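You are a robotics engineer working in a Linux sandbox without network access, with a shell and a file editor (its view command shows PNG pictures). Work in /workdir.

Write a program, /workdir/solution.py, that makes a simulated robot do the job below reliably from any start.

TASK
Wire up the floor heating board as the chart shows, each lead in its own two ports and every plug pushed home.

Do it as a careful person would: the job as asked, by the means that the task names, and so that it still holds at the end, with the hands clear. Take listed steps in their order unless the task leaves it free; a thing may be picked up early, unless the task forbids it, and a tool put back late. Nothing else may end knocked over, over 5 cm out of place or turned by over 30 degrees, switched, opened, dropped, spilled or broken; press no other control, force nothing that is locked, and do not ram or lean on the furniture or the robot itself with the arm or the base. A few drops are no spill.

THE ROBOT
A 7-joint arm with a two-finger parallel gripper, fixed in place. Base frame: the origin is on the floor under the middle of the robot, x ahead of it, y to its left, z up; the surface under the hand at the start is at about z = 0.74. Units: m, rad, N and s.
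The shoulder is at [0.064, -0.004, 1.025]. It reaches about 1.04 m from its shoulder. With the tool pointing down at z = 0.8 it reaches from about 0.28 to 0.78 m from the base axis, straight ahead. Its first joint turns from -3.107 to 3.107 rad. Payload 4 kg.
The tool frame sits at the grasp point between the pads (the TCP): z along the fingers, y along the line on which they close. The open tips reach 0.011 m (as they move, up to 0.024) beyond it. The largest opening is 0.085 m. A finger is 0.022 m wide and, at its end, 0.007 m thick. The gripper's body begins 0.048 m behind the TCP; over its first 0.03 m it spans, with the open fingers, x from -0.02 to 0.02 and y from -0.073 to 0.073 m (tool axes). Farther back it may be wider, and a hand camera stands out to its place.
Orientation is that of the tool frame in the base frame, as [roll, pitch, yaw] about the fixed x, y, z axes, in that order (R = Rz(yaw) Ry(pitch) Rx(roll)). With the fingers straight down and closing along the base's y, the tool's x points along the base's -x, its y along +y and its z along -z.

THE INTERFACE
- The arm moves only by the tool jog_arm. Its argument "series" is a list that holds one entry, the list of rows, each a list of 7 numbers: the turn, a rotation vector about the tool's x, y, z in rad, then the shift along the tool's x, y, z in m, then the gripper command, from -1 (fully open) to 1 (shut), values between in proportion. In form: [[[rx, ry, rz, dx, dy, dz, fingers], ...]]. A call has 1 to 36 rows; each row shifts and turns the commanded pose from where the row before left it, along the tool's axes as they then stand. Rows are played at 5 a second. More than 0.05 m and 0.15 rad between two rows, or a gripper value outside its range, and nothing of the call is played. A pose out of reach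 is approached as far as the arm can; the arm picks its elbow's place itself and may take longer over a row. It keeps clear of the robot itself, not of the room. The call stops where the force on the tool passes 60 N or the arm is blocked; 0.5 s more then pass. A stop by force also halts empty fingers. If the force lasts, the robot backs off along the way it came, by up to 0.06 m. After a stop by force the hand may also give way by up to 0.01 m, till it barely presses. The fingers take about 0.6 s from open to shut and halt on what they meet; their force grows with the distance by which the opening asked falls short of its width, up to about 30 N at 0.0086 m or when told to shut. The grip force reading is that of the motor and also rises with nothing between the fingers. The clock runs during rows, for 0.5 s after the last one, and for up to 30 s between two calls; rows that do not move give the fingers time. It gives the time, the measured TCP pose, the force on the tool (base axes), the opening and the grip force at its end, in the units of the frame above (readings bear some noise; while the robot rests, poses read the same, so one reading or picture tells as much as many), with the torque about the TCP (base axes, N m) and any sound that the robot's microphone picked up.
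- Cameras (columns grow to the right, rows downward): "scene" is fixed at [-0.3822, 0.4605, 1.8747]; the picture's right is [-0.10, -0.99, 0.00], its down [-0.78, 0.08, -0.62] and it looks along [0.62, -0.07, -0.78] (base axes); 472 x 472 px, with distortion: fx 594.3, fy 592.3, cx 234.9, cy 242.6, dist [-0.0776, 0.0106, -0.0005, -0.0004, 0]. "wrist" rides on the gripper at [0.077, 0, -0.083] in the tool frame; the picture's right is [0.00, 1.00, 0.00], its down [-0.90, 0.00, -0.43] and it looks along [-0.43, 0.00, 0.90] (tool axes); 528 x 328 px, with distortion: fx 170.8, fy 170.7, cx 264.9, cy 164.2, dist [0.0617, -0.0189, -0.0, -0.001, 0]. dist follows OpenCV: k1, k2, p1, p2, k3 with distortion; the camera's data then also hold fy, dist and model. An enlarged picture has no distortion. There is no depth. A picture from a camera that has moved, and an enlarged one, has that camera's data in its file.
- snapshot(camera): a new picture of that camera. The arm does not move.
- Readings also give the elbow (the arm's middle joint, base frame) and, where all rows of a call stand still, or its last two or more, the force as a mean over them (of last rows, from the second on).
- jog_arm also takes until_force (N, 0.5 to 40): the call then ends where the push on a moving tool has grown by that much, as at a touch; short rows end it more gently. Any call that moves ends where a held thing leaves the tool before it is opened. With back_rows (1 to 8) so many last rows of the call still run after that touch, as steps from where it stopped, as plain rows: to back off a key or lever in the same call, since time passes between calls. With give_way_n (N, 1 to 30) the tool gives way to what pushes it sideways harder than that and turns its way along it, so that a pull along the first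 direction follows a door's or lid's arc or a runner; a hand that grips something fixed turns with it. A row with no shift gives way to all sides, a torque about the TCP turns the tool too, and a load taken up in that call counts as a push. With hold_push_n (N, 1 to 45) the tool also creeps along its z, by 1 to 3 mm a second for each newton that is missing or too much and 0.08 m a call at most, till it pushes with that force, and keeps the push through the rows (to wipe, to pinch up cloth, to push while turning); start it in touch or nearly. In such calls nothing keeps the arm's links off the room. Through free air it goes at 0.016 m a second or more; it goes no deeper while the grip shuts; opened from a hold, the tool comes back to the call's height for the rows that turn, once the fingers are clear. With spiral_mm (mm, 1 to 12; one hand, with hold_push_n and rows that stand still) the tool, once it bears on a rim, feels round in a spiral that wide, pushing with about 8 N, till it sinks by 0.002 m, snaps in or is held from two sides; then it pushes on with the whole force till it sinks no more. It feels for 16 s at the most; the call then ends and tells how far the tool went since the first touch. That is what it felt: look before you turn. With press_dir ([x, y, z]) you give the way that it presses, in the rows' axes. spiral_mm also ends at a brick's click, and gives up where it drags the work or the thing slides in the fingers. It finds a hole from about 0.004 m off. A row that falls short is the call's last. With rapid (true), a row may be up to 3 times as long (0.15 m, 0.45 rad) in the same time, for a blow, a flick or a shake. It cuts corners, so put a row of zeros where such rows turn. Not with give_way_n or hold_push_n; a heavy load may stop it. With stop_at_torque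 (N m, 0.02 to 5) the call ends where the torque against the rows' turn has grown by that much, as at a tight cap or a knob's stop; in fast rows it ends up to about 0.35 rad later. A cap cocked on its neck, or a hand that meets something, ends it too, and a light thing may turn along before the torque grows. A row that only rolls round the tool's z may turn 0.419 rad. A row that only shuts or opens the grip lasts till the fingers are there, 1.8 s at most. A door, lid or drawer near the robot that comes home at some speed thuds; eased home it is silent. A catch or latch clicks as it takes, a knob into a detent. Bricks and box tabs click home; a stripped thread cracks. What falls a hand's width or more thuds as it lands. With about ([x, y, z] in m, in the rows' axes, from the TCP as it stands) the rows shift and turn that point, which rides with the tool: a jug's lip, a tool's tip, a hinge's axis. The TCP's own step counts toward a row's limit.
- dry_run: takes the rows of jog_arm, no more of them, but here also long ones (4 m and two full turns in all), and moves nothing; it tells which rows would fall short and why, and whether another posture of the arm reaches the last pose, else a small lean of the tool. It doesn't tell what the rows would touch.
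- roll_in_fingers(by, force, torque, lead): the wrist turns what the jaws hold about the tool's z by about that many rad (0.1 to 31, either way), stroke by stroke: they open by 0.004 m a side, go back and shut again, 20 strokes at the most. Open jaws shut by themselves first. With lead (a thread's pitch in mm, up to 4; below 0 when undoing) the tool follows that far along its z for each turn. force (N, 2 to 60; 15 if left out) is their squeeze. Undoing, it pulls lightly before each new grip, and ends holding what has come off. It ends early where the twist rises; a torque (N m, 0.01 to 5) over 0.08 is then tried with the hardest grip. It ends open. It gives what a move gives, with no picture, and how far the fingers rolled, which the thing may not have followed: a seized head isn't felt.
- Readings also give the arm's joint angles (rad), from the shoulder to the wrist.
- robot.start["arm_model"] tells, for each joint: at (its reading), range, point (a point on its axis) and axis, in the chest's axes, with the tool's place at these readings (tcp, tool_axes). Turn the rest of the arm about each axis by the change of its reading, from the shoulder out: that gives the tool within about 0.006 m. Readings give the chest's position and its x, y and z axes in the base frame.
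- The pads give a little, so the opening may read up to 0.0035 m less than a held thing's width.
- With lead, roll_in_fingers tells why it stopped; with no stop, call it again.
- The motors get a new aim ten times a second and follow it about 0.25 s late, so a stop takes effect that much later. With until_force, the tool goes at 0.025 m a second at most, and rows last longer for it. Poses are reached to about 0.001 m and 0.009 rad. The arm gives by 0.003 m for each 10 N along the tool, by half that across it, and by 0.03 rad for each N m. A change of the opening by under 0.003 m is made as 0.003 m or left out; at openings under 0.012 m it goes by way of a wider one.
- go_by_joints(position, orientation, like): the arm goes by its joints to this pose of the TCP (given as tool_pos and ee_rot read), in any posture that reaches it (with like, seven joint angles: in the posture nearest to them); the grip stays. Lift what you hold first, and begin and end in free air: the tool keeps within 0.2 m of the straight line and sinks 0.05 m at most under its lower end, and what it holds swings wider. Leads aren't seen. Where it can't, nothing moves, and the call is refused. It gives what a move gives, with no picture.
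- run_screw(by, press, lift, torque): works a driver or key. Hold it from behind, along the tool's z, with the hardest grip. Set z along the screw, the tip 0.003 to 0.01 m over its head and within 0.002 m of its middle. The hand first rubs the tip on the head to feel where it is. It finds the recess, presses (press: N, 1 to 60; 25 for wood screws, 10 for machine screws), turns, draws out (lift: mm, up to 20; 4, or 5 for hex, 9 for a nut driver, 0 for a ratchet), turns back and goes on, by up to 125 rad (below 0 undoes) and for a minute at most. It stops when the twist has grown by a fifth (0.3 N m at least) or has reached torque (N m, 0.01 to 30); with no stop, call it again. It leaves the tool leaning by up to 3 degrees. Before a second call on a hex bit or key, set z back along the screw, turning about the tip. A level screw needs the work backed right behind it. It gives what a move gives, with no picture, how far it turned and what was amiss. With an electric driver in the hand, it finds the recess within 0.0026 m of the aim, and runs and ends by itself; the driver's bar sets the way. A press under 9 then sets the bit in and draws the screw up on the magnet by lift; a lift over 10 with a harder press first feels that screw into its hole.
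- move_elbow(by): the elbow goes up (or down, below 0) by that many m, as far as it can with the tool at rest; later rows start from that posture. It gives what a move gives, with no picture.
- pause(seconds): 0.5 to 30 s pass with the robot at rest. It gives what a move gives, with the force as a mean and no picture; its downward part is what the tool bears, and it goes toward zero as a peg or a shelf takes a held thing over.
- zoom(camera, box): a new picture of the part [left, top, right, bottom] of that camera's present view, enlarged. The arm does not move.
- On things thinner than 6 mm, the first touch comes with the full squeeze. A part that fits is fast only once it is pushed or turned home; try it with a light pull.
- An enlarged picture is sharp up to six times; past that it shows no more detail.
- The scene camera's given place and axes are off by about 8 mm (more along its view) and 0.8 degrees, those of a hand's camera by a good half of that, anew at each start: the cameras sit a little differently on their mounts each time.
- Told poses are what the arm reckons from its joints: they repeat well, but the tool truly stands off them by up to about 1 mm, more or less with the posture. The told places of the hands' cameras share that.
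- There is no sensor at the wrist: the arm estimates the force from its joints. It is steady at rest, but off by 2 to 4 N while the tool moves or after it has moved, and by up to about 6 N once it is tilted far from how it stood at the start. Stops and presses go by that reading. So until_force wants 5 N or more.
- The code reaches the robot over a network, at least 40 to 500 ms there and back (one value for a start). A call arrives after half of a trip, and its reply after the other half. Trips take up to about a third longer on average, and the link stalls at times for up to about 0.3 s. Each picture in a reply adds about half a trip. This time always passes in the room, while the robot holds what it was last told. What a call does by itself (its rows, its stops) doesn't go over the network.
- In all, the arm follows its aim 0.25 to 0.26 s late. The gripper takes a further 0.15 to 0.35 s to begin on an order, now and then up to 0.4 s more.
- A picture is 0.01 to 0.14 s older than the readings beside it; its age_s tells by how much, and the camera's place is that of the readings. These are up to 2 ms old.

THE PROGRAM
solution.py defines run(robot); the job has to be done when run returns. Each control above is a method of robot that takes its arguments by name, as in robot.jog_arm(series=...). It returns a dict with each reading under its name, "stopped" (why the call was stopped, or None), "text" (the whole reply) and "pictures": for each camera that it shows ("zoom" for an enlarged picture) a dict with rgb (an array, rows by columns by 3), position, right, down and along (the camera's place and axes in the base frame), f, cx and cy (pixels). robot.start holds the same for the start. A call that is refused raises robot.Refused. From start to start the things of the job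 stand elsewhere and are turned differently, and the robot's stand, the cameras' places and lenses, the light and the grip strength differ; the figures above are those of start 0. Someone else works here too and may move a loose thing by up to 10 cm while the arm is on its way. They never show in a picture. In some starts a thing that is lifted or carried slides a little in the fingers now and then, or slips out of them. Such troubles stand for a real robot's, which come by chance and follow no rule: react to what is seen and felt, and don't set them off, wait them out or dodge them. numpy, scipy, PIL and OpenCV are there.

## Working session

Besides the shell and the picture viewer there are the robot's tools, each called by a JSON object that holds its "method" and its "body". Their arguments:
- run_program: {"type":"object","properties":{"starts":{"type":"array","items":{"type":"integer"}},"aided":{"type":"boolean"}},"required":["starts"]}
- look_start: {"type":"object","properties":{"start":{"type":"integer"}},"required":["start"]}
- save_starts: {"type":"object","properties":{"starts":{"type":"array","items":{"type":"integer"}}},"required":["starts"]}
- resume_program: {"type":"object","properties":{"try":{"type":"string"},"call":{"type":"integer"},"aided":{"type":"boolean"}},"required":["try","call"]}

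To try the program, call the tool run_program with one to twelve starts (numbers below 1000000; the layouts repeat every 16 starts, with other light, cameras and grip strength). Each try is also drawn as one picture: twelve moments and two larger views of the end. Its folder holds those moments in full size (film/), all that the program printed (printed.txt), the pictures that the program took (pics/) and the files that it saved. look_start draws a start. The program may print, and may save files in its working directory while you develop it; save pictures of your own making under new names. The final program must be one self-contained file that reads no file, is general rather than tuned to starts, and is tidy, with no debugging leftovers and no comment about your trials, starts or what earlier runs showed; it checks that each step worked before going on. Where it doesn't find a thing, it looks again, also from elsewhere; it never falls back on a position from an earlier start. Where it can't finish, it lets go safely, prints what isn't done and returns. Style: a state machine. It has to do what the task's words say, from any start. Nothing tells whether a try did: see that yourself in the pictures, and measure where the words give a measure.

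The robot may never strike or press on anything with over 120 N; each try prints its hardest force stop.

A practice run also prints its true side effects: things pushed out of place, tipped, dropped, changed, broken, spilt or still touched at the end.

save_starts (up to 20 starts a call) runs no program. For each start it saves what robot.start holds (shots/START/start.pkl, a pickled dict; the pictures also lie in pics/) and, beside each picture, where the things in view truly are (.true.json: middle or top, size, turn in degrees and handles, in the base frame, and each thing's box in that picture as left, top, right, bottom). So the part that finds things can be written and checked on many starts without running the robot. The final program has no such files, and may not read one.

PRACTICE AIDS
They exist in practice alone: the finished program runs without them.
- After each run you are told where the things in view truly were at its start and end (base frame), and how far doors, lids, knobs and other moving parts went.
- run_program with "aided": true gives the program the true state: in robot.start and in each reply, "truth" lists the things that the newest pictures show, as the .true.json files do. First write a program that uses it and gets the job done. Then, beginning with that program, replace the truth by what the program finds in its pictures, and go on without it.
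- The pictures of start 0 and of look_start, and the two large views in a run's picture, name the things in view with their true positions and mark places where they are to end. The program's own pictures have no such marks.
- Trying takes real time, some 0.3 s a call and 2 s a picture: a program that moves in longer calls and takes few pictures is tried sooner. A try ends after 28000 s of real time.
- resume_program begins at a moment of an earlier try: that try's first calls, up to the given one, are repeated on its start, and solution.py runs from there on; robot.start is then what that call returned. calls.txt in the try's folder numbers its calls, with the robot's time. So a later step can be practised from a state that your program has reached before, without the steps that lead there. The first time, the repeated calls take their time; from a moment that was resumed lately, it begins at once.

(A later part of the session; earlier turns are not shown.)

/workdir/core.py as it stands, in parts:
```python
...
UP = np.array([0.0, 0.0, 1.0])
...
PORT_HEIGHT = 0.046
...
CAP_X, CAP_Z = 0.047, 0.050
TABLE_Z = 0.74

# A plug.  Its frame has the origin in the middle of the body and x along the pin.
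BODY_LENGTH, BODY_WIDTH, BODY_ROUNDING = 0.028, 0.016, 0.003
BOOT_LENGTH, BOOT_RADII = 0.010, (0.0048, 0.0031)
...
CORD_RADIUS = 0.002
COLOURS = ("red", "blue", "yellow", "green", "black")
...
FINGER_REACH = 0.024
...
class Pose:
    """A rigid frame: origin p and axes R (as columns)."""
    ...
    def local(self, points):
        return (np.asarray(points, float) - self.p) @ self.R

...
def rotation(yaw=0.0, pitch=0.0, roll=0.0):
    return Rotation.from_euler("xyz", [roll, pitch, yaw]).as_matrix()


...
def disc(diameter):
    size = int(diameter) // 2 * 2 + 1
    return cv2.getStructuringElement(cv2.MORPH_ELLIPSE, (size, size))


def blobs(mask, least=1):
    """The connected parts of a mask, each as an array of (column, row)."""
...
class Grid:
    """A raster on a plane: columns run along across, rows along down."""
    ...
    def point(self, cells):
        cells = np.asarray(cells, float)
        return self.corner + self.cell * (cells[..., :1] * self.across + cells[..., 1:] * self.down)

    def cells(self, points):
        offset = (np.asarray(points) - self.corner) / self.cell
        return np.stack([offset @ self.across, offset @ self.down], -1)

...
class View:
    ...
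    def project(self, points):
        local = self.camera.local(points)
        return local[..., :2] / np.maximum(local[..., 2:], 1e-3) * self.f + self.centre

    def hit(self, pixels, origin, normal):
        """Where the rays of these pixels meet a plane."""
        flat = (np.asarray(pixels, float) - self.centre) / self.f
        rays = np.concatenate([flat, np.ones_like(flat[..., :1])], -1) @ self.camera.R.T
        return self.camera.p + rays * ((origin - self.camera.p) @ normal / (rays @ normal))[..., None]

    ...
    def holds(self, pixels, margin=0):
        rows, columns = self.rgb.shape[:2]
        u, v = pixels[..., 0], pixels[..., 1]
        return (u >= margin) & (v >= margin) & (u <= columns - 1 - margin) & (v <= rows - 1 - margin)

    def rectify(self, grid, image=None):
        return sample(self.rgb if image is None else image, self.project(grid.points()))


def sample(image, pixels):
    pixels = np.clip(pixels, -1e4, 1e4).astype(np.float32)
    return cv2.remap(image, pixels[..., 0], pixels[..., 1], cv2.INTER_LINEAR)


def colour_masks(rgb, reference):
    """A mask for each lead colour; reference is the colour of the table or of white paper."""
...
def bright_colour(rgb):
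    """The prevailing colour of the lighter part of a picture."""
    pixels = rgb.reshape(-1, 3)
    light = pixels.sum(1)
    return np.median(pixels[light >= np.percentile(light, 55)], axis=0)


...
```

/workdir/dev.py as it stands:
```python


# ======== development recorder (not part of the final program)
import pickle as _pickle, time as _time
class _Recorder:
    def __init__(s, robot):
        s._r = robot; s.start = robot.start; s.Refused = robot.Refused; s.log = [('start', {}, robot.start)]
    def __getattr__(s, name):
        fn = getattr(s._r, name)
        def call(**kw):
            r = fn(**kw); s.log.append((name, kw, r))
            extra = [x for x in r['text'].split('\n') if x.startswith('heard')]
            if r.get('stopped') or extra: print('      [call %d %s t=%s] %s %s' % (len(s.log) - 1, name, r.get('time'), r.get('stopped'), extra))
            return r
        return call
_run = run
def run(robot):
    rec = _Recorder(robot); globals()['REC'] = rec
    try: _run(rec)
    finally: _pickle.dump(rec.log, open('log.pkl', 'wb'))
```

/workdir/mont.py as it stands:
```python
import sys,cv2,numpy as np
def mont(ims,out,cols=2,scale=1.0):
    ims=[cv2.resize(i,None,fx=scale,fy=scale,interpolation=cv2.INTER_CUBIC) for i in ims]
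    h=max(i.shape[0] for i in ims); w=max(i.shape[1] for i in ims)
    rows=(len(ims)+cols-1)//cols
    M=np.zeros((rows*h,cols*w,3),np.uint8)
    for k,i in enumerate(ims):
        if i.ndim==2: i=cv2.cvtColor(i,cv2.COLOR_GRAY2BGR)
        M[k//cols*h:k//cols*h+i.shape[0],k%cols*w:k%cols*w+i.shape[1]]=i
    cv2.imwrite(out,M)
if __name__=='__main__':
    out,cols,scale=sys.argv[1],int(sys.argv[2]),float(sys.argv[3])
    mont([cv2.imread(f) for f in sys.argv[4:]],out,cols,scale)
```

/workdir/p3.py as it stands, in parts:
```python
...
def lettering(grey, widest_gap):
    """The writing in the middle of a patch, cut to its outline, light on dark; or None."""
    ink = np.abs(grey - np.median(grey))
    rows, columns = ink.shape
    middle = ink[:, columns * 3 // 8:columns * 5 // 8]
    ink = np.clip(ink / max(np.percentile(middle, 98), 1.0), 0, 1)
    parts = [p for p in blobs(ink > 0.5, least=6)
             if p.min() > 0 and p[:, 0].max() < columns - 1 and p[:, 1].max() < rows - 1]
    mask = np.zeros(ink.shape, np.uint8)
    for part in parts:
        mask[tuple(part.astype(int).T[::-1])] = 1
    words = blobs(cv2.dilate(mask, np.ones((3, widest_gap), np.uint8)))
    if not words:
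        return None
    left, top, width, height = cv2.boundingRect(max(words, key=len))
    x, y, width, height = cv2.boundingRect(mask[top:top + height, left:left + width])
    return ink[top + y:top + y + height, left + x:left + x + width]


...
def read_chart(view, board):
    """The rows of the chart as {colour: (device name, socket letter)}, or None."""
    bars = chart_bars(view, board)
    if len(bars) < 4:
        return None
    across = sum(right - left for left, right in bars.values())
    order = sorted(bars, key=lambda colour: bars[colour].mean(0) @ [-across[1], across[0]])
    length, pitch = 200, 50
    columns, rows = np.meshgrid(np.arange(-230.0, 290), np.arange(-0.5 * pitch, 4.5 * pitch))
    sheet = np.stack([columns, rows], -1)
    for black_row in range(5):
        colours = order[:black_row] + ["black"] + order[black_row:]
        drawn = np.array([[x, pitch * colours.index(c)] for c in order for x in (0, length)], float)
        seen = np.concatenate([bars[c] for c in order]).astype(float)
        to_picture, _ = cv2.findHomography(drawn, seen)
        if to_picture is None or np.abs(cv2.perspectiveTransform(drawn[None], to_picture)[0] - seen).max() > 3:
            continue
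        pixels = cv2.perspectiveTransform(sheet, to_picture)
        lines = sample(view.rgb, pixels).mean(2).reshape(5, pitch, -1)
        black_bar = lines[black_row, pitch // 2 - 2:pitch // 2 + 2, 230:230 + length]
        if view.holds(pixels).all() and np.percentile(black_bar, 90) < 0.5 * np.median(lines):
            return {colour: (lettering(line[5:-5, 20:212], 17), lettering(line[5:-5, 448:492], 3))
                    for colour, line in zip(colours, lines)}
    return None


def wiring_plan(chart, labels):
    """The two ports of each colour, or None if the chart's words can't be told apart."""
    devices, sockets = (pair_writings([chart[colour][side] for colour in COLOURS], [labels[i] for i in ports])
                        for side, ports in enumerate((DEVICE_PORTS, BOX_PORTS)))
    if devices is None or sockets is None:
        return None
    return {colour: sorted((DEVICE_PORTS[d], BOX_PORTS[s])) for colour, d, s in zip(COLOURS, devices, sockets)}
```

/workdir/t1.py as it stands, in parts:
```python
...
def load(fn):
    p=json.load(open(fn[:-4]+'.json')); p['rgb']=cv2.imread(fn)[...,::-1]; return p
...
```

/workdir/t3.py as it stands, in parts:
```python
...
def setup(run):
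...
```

View /workdir/v/a.png

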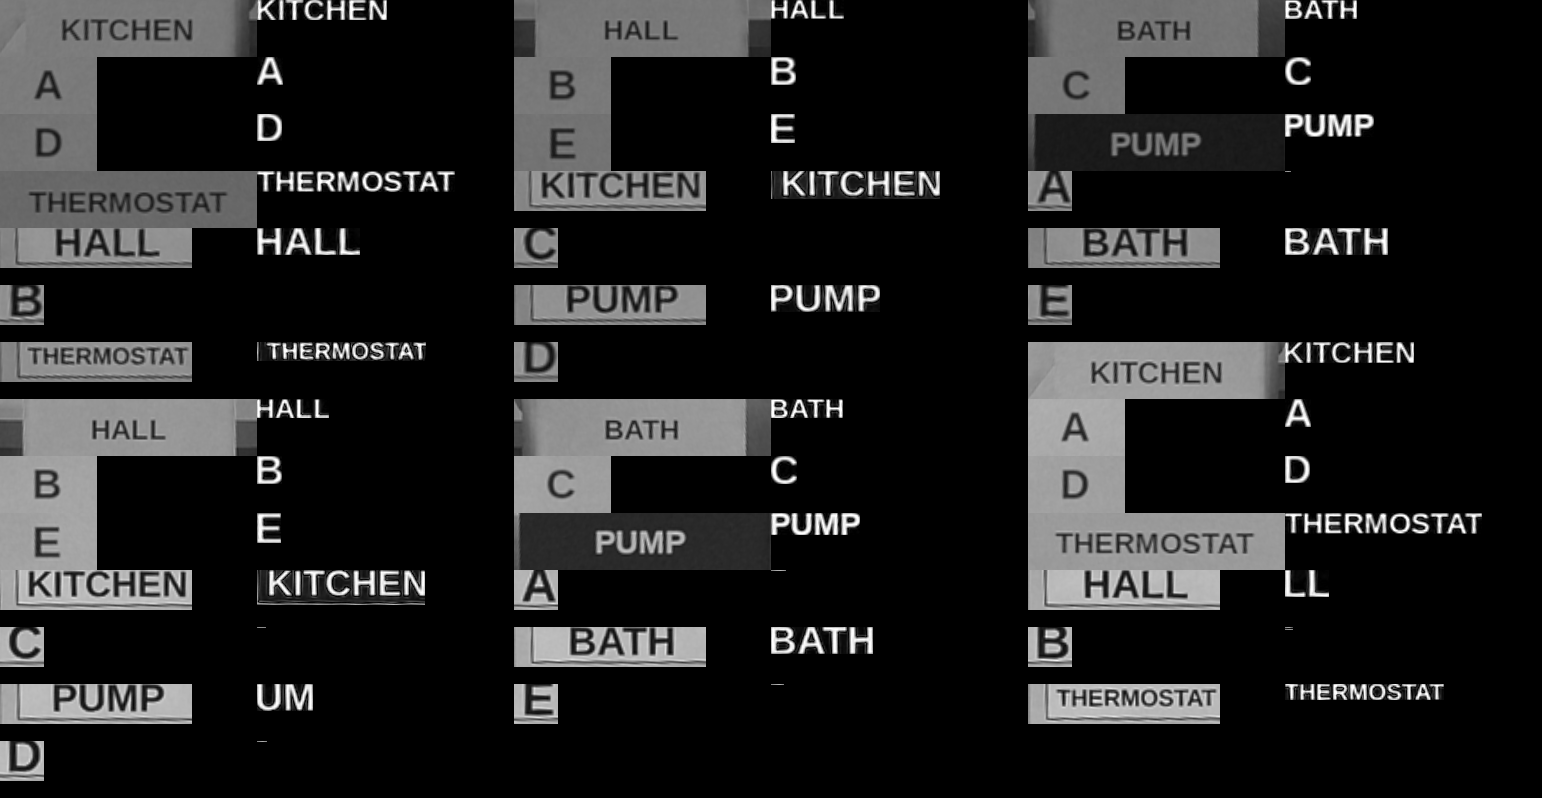

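```bash
cd /workdir; cat > t4.py <<'EOF'
from t3 import *
ims=[]
for run in sys.argv[1:]:
    L,V,board,mount,mis=setup(run)
    o=core.sample
    def spy(im,px):
        r=o(im,px); ims.append(r[...,::-1].astype(np.uint8)); return r
    core.sample=spy; read_chart(V[10],board); core.sample=o
mont(ims,'v/a.png',1,2.5)
EOF
python3 t4.py runs/007_start1 runs/007_start6
```

```text
(no output)
```

View /workdir/v/a.png

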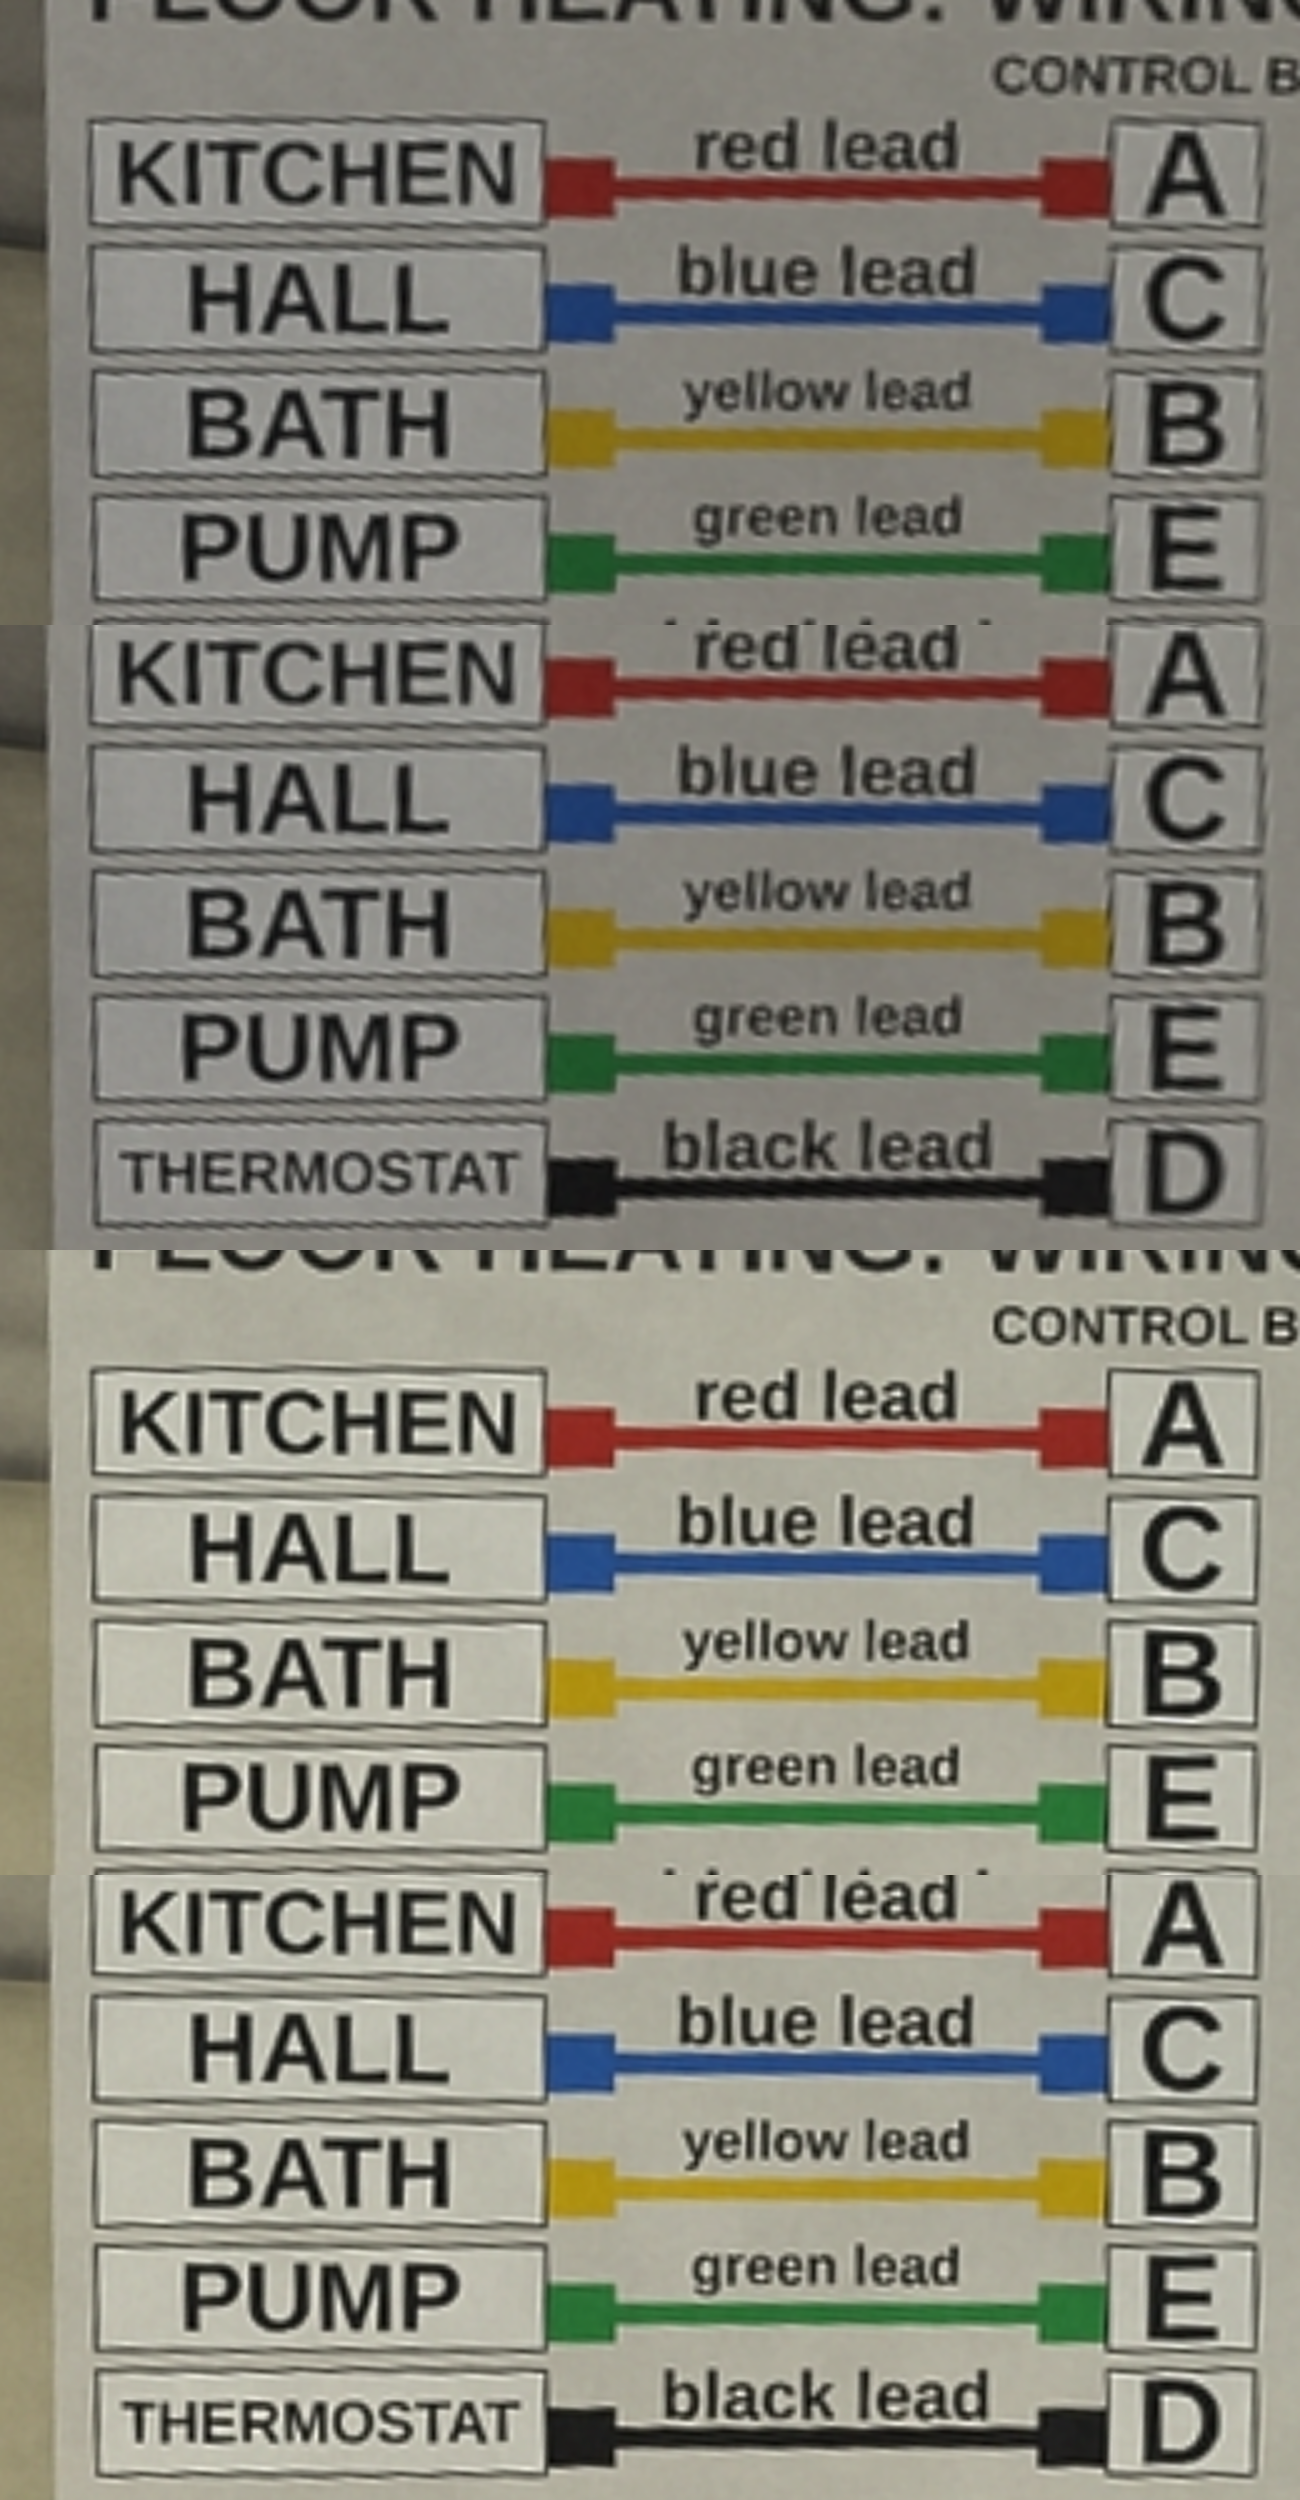

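```bash
cd /workdir; python3 - <<'EOF'
s=open('p3.py').read()
s=s.replace('''    parts = [p for p in blobs(ink > 0.5, least=6)
             if p.min() > 0 and p[:, 0].max() < columns - 1 and p[:, 1].max() < rows - 1]
    mask = np.zeros(ink.shape, np.uint8)
    for part in parts:
        mask[tuple(part.astype(int).T[::-1])] = 1
''','''    mask = np.zeros(ink.shape, np.uint8)
    for part in blobs(cv2.morphologyEx((ink > 0.5).astype(np.uint8), cv2.MORPH_OPEN, disc(1)), least=6):
        x, _, width, height = cv2.boundingRect(part)
        if x > 0 and x + width < columns and rows / 4 < height < rows:
            mask[tuple(part.astype(int).T[::-1])] = 1
''').replace('cv2.morphologyEx((ink > 0.5).astype(np.uint8), cv2.MORPH_OPEN, disc(1))','ink > 0.5')
a=s.index('    length, pitch = 200, 50'); b=s.index('def wiring_plan')
s=s[:a]+'''    length, pitch = 200, 50
    sheet = np.stack(np.meshgrid(np.arange(-190.0, 270), np.arange(5.0 * pitch) - 25), -1)
    for black_row in range(5):
        colours = order[:black_row] + ["black"] + order[black_row:]
        drawn = np.array([[x, pitch * colours.index(c)] for c in order for x in (0, length)], float)
        seen = np.concatenate([bars[c] for c in order]).astype(float)
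        to_picture, _ = cv2.findHomography(drawn, seen)
        if to_picture is None or np.abs(cv2.perspectiveTransform(drawn[None], to_picture)[0] - seen).max() > 3:
            continue
        pixels = cv2.perspectiveTransform(sheet, to_picture)
        lines = sample(view.rgb, pixels).mean(2).reshape(5, pitch, -1)
        black_bar = lines[black_row, 24:27, 190:190 + length]
        if view.holds(pixels).all() and np.percentile(black_bar, 90) < 0.55 * np.median(lines):
            return {colour: (lettering(line[2:37, :175], 17), lettering(line[:39, 410:], 3))
                    for colour, line in zip(colours, lines)}
    return None


'''+s[b:]
open('p3.py','w').write(s)
EOF
cat p1.py p2.py p3.py > core.py; python3 t3.py runs/007_start1 runs/007_start6
```

```text
runs/007_start1 [0.643 0.346 0.785] 44.96164543808324 [ 3.016  2.062 -2.342] 0.12992457441467525
[[ 0.969 -0.076 -0.031  0.093 -0.062]
 [-0.191  0.952  0.528  0.198 -0.026]
 [-0.061  0.479  0.99   0.236  0.005]
 [ 0.061  0.196  0.193  0.896 -0.096]
 [-0.027  0.009  0.052  0.056  0.889]]
[[0.984 0.313 0.182 0.104 0.133]
 [0.099 0.659 0.981 0.704 0.55 ]
 [0.285 0.982 0.648 0.765 0.711]
 [0.151 0.756 0.568 0.518 0.966]
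 [0.148 0.772 0.68  0.968 0.498]]
{'red': [0, 3], 'blue': [1, 5], 'yellow': [2, 4], 'green': [7, 8], 'black': [6, 9]}
runs/007_start6 [0.466 0.452 0.785] 44.961201370790484 [-2.299 -1.329 -2.888] 0.13730386091166039
[[ 0.959 -0.065  0.015  0.144 -0.033]
 [-0.195  0.932  0.499  0.158 -0.046]
 [-0.07   0.455  0.971  0.165 -0.025]
 [ 0.07   0.181  0.218  0.961 -0.079]
 [-0.079 -0.011  0.022 -0.05   0.93 ]]
[[0.988 0.241 0.085 0.011 0.119]
 [0.098 0.644 0.963 0.676 0.578]
 [0.269 0.98  0.646 0.75  0.712]
 [0.16  0.737 0.611 0.489 0.98 ]
 [0.118 0.762 0.67  0.983 0.498]]
{'red': [0, 3], 'blue': [1, 5], 'yellow': [2, 4], 'green': [7, 8], 'black': [6, 9]}
```

```bash
cd /workdir; cat > p4.py <<'EOF'


# ---------------------------------------------------------------- plugs

def plug_solids():
    """Points whose hulls are the body, the boot and the first stretch of the cord."""
    quarter = np.linspace(0, np.pi / 2, 4)
    octant = np.array([[np.cos(a) * np.cos(b), np.sin(a) * np.cos(b), np.sin(b)] for a in quarter for b in quarter])
    corner = np.array([BODY_LENGTH, BODY_WIDTH, BODY_WIDTH]) / 2 - BODY_ROUNDING + BODY_ROUNDING * octant
    body = np.vstack([corner * signs for signs in itertools.product((1, -1), repeat=3)])
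    angles = np.linspace(0, 2 * np.pi, 20, endpoint=False)

    def ring(behind, radius):
        return np.column_stack([np.full(20, -BODY_LENGTH / 2 - behind), radius * np.cos(angles), radius * np.sin(angles)])

    return (body, np.vstack([ring(0, BOOT_RADII[0]), ring(BOOT_LENGTH, BOOT_RADII[1])]),
            np.vstack([ring(0, CORD_RADIUS), ring(BOOT_LENGTH + 0.008, CORD_RADIUS)]))


PLUG_SOLIDS = plug_solids()
COLOUR_CONTRAST = {"red": (1, -1, 0), "blue": (-1, 0, 1), "yellow": (0, 1, -1), "green": (-1, 1, 0),
                   "black": (-1 / 3, -1 / 3, -1 / 3)}


def paint_hulls(shape, outlines):
    """A mask of the convex hulls of several sets of (column, row)."""
    mask = np.zeros(shape, np.uint8)
    for points in outlines:
        hull = cv2.convexHull(np.round(np.clip(points, -1e4, 1e4) * 16).astype(np.int32))
        cv2.fillConvexPoly(mask, hull, 1, shift=4)
    return mask


def box_corners(low, high):
    return np.array(list(itertools.product(*zip(low, high))))


def plug_outline(view, plug, spacing):
    """Points of the plug (its own frame) on its outline in the picture, and the outward normals."""
    solids = [view.project(plug(solid)).astype(np.float32) for solid in PLUG_SOLIDS]
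    orders = [cv2.convexHull(pixels, returnPoints=False)[:, 0] for pixels in solids]
    hulls = [pixels[order] for pixels, order in zip(solids, orders)]
    points, normals = [], []
    for k in (0, 1):
        loop = np.append(orders[k], orders[k][0])
        sides = np.diff(solids[k][loop], axis=0)
        run = np.append(0, np.cumsum(np.linalg.norm(sides, axis=1)))
        for s in np.arange(0, run[-1], spacing):
            i = np.searchsorted(run, s, side="right") - 1
            share = (s - run[i]) / (run[i + 1] - run[i])
            pixel = tuple(float(v) for v in solids[k][loop[i]] + share * sides[i])
            if all(cv2.pointPolygonTest(hulls[j], pixel, True) < -2 for j in range(3) if j != k):
                points.append((1 - share) * PLUG_SOLIDS[k][loop[i]] + share * PLUG_SOLIDS[k][loop[i + 1]])
                normals.append(np.array([sides[i][1], -sides[i][0]]) / (run[i + 1] - run[i]))
    return np.array(points), np.array(normals)


def fit_plug(view, colour, guess, freedom, between_pads=False):
    """Fits a plug's outline to a picture.

    freedom gives how far it may shift along and turn about its own axes.  Gives the pose and the
    share of the outline that lies on an edge of that colour."""
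    reference = view.table_colour()
    contrast = (view.rgb / reference) @ np.array(COLOUR_CONTRAST[colour], np.float32)
    own = colour_masks(view.rgb, reference)[colour].astype(np.float32)
    scale = view.scale(guess.p)

    def posed(x):
        return guess @ Pose(x[:3], Rotation.from_rotvec(x[3:]).as_matrix())

    x, support = np.zeros(6), 0.0
    for span in (0.004, 0.003, 0.002, 0.001, 0.001):
        points, normals = plug_outline(view, posed(x), max(0.0006 * scale, 1.0))
        if between_pads:
            visible = np.abs(points[:, 1]) < 0.0063
            points, normals = points[visible], normals[visible]
        pixels = view.project(posed(x)(points))
        steps = np.arange(-np.ceil(span * scale) - 4, np.ceil(span * scale) + 4.1, 0.5)
        probes = pixels[:, None] + steps[:, None] * normals[:, None]
        values, inside = sample(contrast, probes), sample(own, probes)
        fall = (values[:, 6:-10] - values[:, 10:-6]) * (inside[:, :-16] > 0.5) * (inside[:, 16:] < 0.5)
        fall *= view.holds(probes[:, 8:-8], 3)
        found = fall.max(1) > 0.025
        if found.sum() < 12:
            return guess, 0.0
        peak = np.clip(fall - 0.75 * fall.max(1, keepdims=True), 0, None)[found]
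        peak *= np.abs(np.arange(fall.shape[1]) - peak.argmax(1)[:, None]) <= 3
        edges = pixels[found] + normals[found] * (peak @ steps[8:-8] / peak.sum(1))[:, None]

        def misfits(x):
            errors = ((view.project(posed(x)(points[found])) - edges) * normals[found]).sum(1) / scale
            errors /= span / 3
            return np.concatenate([errors / (1 + errors ** 2) ** 0.35, x / freedom])

        x = least_squares(misfits, x, x_scale=freedom, max_nfev=15).x
        errors = ((view.project(posed(x)(points[found])) - edges) * normals[found]).sum(1)
        support = np.sum(np.abs(errors) < max(0.0005 * scale, 1.0)) / len(points)
    return posed(x), support


class TableMap:
    """What one picture shows on the table, as seen from above, a cell to the millimetre."""

    def __init__(self, view, board, centre, size, seated):
        self.view, self.board = view, board
        level = centre * [1, 1, 0] + UP * (board.p[2] - PORT_HEIGHT + BODY_WIDTH / 2)
        self.grid = Grid(level, -board.R[:, 1], -board.R[:, 0], size, 0.001)
        points = self.grid.points()
        pixels = view.project(points)
        fingers = [view.project(view.tool(box_corners((-0.014, y0, z0), (0.014, y1, z1))))
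                   for y0, y1, z0, z1 in ((-0.035, 0.035, -0.02, FINGER_REACH + 0.002), (-0.075, 0.075, -0.05, -0.012))]
        plugged = [view.project(seat(solid)) for seat in seated for solid in PLUG_SOLIDS[:2]]
        covered = cv2.dilate(paint_hulls(view.rgb.shape[:2], fingers + plugged), disc(5))
        x, y, _ = np.moveaxis(board.local(points), -1, 0)
        self.on_board = (x > BOARD_FRONT) & (np.abs(y) < BOARD_HALF_LENGTH + 0.3 * np.maximum(x, 0))
        self.seen = view.holds(pixels) & ~self.on_board & (sample(covered, pixels) == 0)
        masks = colour_masks(view.rgb, view.table_colour())
        self.masks = {colour: (sample(mask.astype(np.float32), pixels) > 0.5) & self.seen
                      for colour, mask in masks.items()}
        self.things = np.any(list(self.masks.values()), axis=0)

    def shadow(self, plug, shape=None, shift=0):
        """The cells that a plug with this pose hides."""
        outlines = [self.grid.cells(self.view.hit(self.view.project(plug(solid)), self.grid.corner, UP)) + shift
                    for solid in PLUG_SOLIDS]
        return paint_hulls(shape or self.seen.shape, outlines)

    def plugs(self, colour):
        """The loose plugs of a colour as (score, pose), the clearest first."""
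        half, slack = 42, 10
        own = self.masks[colour].astype(np.float32)
        evidence = own - (self.seen & ~self.things)
        thickness = cv2.GaussianBlur(own, (0, 0), 4.5)
        peaks = (thickness > 0.5) & (thickness == cv2.dilate(thickness, disc(15))) & (cv2.blur(own, (61, 61)) < 0.45)
        own, evidence = (np.pad(image, half + slack) for image in (own, evidence))
        found = []
        for cell in (part.mean(0).round().astype(int) for part in blobs(peaks)):
            window = np.s_[cell[1]:cell[1] + 2 * (half + slack) + 1, cell[0]:cell[0] + 2 * (half + slack) + 1]
            tried = []
            for heading in np.arange(0, 2 * np.pi, np.pi / 18):
                plug = Pose(self.grid.point(cell), rotation(heading))
                inner = self.shadow(plug, (2 * half + 1,) * 2, half - cell)
                rim = (cv2.dilate(inner, disc(9)) - cv2.dilate(inner, disc(3))).astype(np.float32)
                scores = (cv2.matchTemplate(evidence[window], inner.astype(np.float32), cv2.TM_CCORR) / inner.sum()
                          - cv2.matchTemplate(own[window], rim, cv2.TM_CCORR) / rim.sum())
                _, score, _, at = cv2.minMaxLoc(scores)
                tried.append((score, Pose(self.grid.point(cell + at - slack), plug.R)))
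            found.append(max(tried, key=lambda entry: entry[0]))
        return distinct([entry for entry in found if entry[0] > 0.45])


def distinct(plugs):
    """Of several (score, pose) at one place, keeps the clearest."""
    kept = []
    for score, plug in sorted(plugs, key=lambda entry: -entry[0]):
        if all(np.linalg.norm(plug.p - other.p) > 0.016 for _, other in kept):
            kept.append((score, plug))
    return kept
EOF
python3 - <<'EOF'
s=open('p1.py').read()
s=s.replace('TABLE_Z = 0.74\n','BOARD_FRONT, BOARD_HALF_LENGTH, BOARD_TOP = -0.012, 0.37, 0.060\nTABLE_Z = 0.74\n')
s=s.replace('''    def rectify(self, grid, image=None):
        return sample(self.rgb if image is None else image, self.project(grid.points()))
''','''    def rectify(self, grid):
        return sample(self.rgb, self.project(grid.points()))

    def table_colour(self):
        """The prevailing colour among the light pixels of a pale, warm hue."""
        pixels = self.rgb[::3, ::3].reshape(-1, 3)
        r, g, b = np.log(pixels + 6.0).T
        pale = (np.abs(r - g - 0.06) < 0.14) & (np.abs(g - b - 0.2) < 0.25) & (g > np.log(60))
        return bright_colour(pixels[pale] if pale.sum() > 200 else pixels)
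''')
open('p1.py','w').write(s)
EOF
cat p1.py p2.py p3.py p4.py > core.py; cat > t5.py <<'EOF'
from t3 import *
import json,time
ims=[]
for run in sys.argv[1:]:
    L,V,board,mount,mis=setup(run); s=int(run.split('start')[1])%16
    T=[t for t in json.load(open(f'shots/{s}/pics/000_scene.true.json'))['things'] if 'plug' in t['name']]
    tools=[Pose(np.array(r['tool_pos']),Rotation.from_euler('xyz',r['ee_rot']).as_matrix()) for n,k,r in L if n=='zoom']
    for v,tool in zip(V[8:10],tools[8:10]):
        v.tool=tool; t0=time.time()
        m=TableMap(v,board,board([-0.15,0,0]),(1.1,0.5),[])
        im=v.rectify(m.grid)[...,::-1].astype(np.uint8).copy(); im[~m.seen]//=3
        im2=np.full_like(im,255); im2[~m.seen]=128
        for c,col in zip(COLOURS,((0,0,255),(255,0,0),(0,220,220),(0,180,0),(0,0,0))):
            im2[m.masks[c]]=col
            for sc,p in m.plugs(c):
                q,sup=fit_plug(v,c,p,np.array([.005,.005,.0002,.002,.002,.2]))
                t=min(T,key=lambda t:np.linalg.norm(np.array(t['centre'])-p.p))
                print(c,round(sc,2),(p.p-t['centre'])*1000,round(np.degrees(p.heading)-t['yaw']-90),'fit',(q.p-t['centre'])*1000,round(np.degrees(q.heading)-t['yaw']-90,1),round(sup,2))
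                a,b=m.grid.cells(q([[0,0,0],[.03,0,0]])).astype(int); cv2.line(im,a,b,(255,0,255),1)
        print(time.time()-t0); ims+=[im,im2]
mont(ims,'v/a.png',2,0.7)
EOF
python3 t5.py runs/007_start1 runs/007_start6
```

```text
Traceback (most recent call last):
  File "/workdir/t5.py", line 7, in <module>
    tools=[Pose(np.array(r['tool_pos']),Rotation.from_euler('xyz',r['ee_rot']).as_matrix()) for n,k,r in L if n=='zoom']
                         ~^^^^^^^^^^^^
KeyError: 'tool_pos'
```

View /workdir/v/a.png

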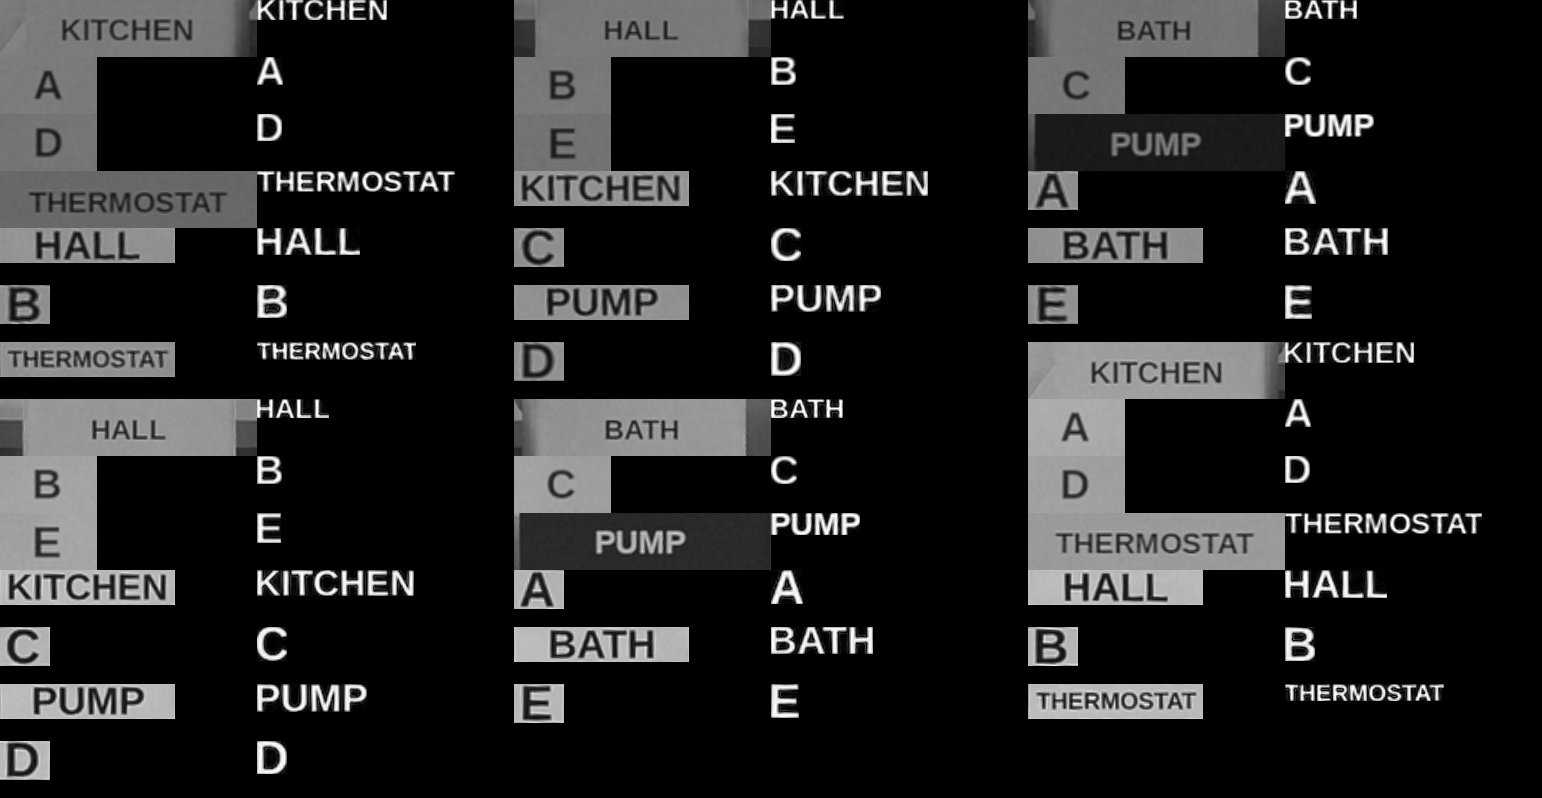

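```bash
cd /workdir; ls -la; wc -l p*.py c1.py dev.py t3.py t5.py
```

```text
total 172
drwxr-xr-x  7 agent agent  4096 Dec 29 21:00 .
drwxr-xr-x 22 root  root   4096 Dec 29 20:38 ..
-rw-r--r--  1 agent agent  3688 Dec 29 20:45 ba0.py
-rw-r--r--  1 agent agent   478 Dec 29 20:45 ba8.pkl
-rw-r--r--  1 agent agent  2048 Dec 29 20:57 c1.py
-rw-r--r--  1 agent agent 30988 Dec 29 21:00 core.py
-rw-r--r--  1 agent agent   823 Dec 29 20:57 dev.py
-rw-r--r--  1 agent agent  1460 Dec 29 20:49 lib0.py
-rw-r--r--  1 agent agent   637 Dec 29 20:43 mont.py
-rw-r--r--  1 agent agent  8731 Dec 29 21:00 p1.py
-rw-r--r--  1 agent agent  8749 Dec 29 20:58 p2.py
-rw-r--r--  1 agent agent  5054 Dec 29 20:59 p3.py
-rw-r--r--  1 agent agent  8454 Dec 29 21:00 p4.py
drwxr-xr-x  2 agent agent  4096 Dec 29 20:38 pics
drwxr-xr-x  9 agent agent  4096 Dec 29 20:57 runs
drwxr-xr-x 18 agent agent  4096 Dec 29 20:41 shots
-rw-r--r--  1 agent agent 19955 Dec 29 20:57 solution.py
drwxr-xr-x  3 agent agent  4096 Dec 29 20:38 start0
-rw-r--r--  1 agent agent  4279 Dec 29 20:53 t1.py
-rw-r--r--  1 agent agent   766 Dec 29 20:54 t2.py
-rw-r--r--  1 agent agent  1535 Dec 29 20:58 t3.py
-rw-r--r--  1 agent agent   279 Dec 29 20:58 t4.py
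-rw-r--r--  1 agent agent  1305 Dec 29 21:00 t5.py
drwxr-xr-x  2 agent agent  4096 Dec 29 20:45 v
  224 p1.py
  176 p2.py
  100 p3.py
  158 p4.py
   32 c1.py
   20 dev.py
   34 t3.py
   21 t5.py
  765 total
```

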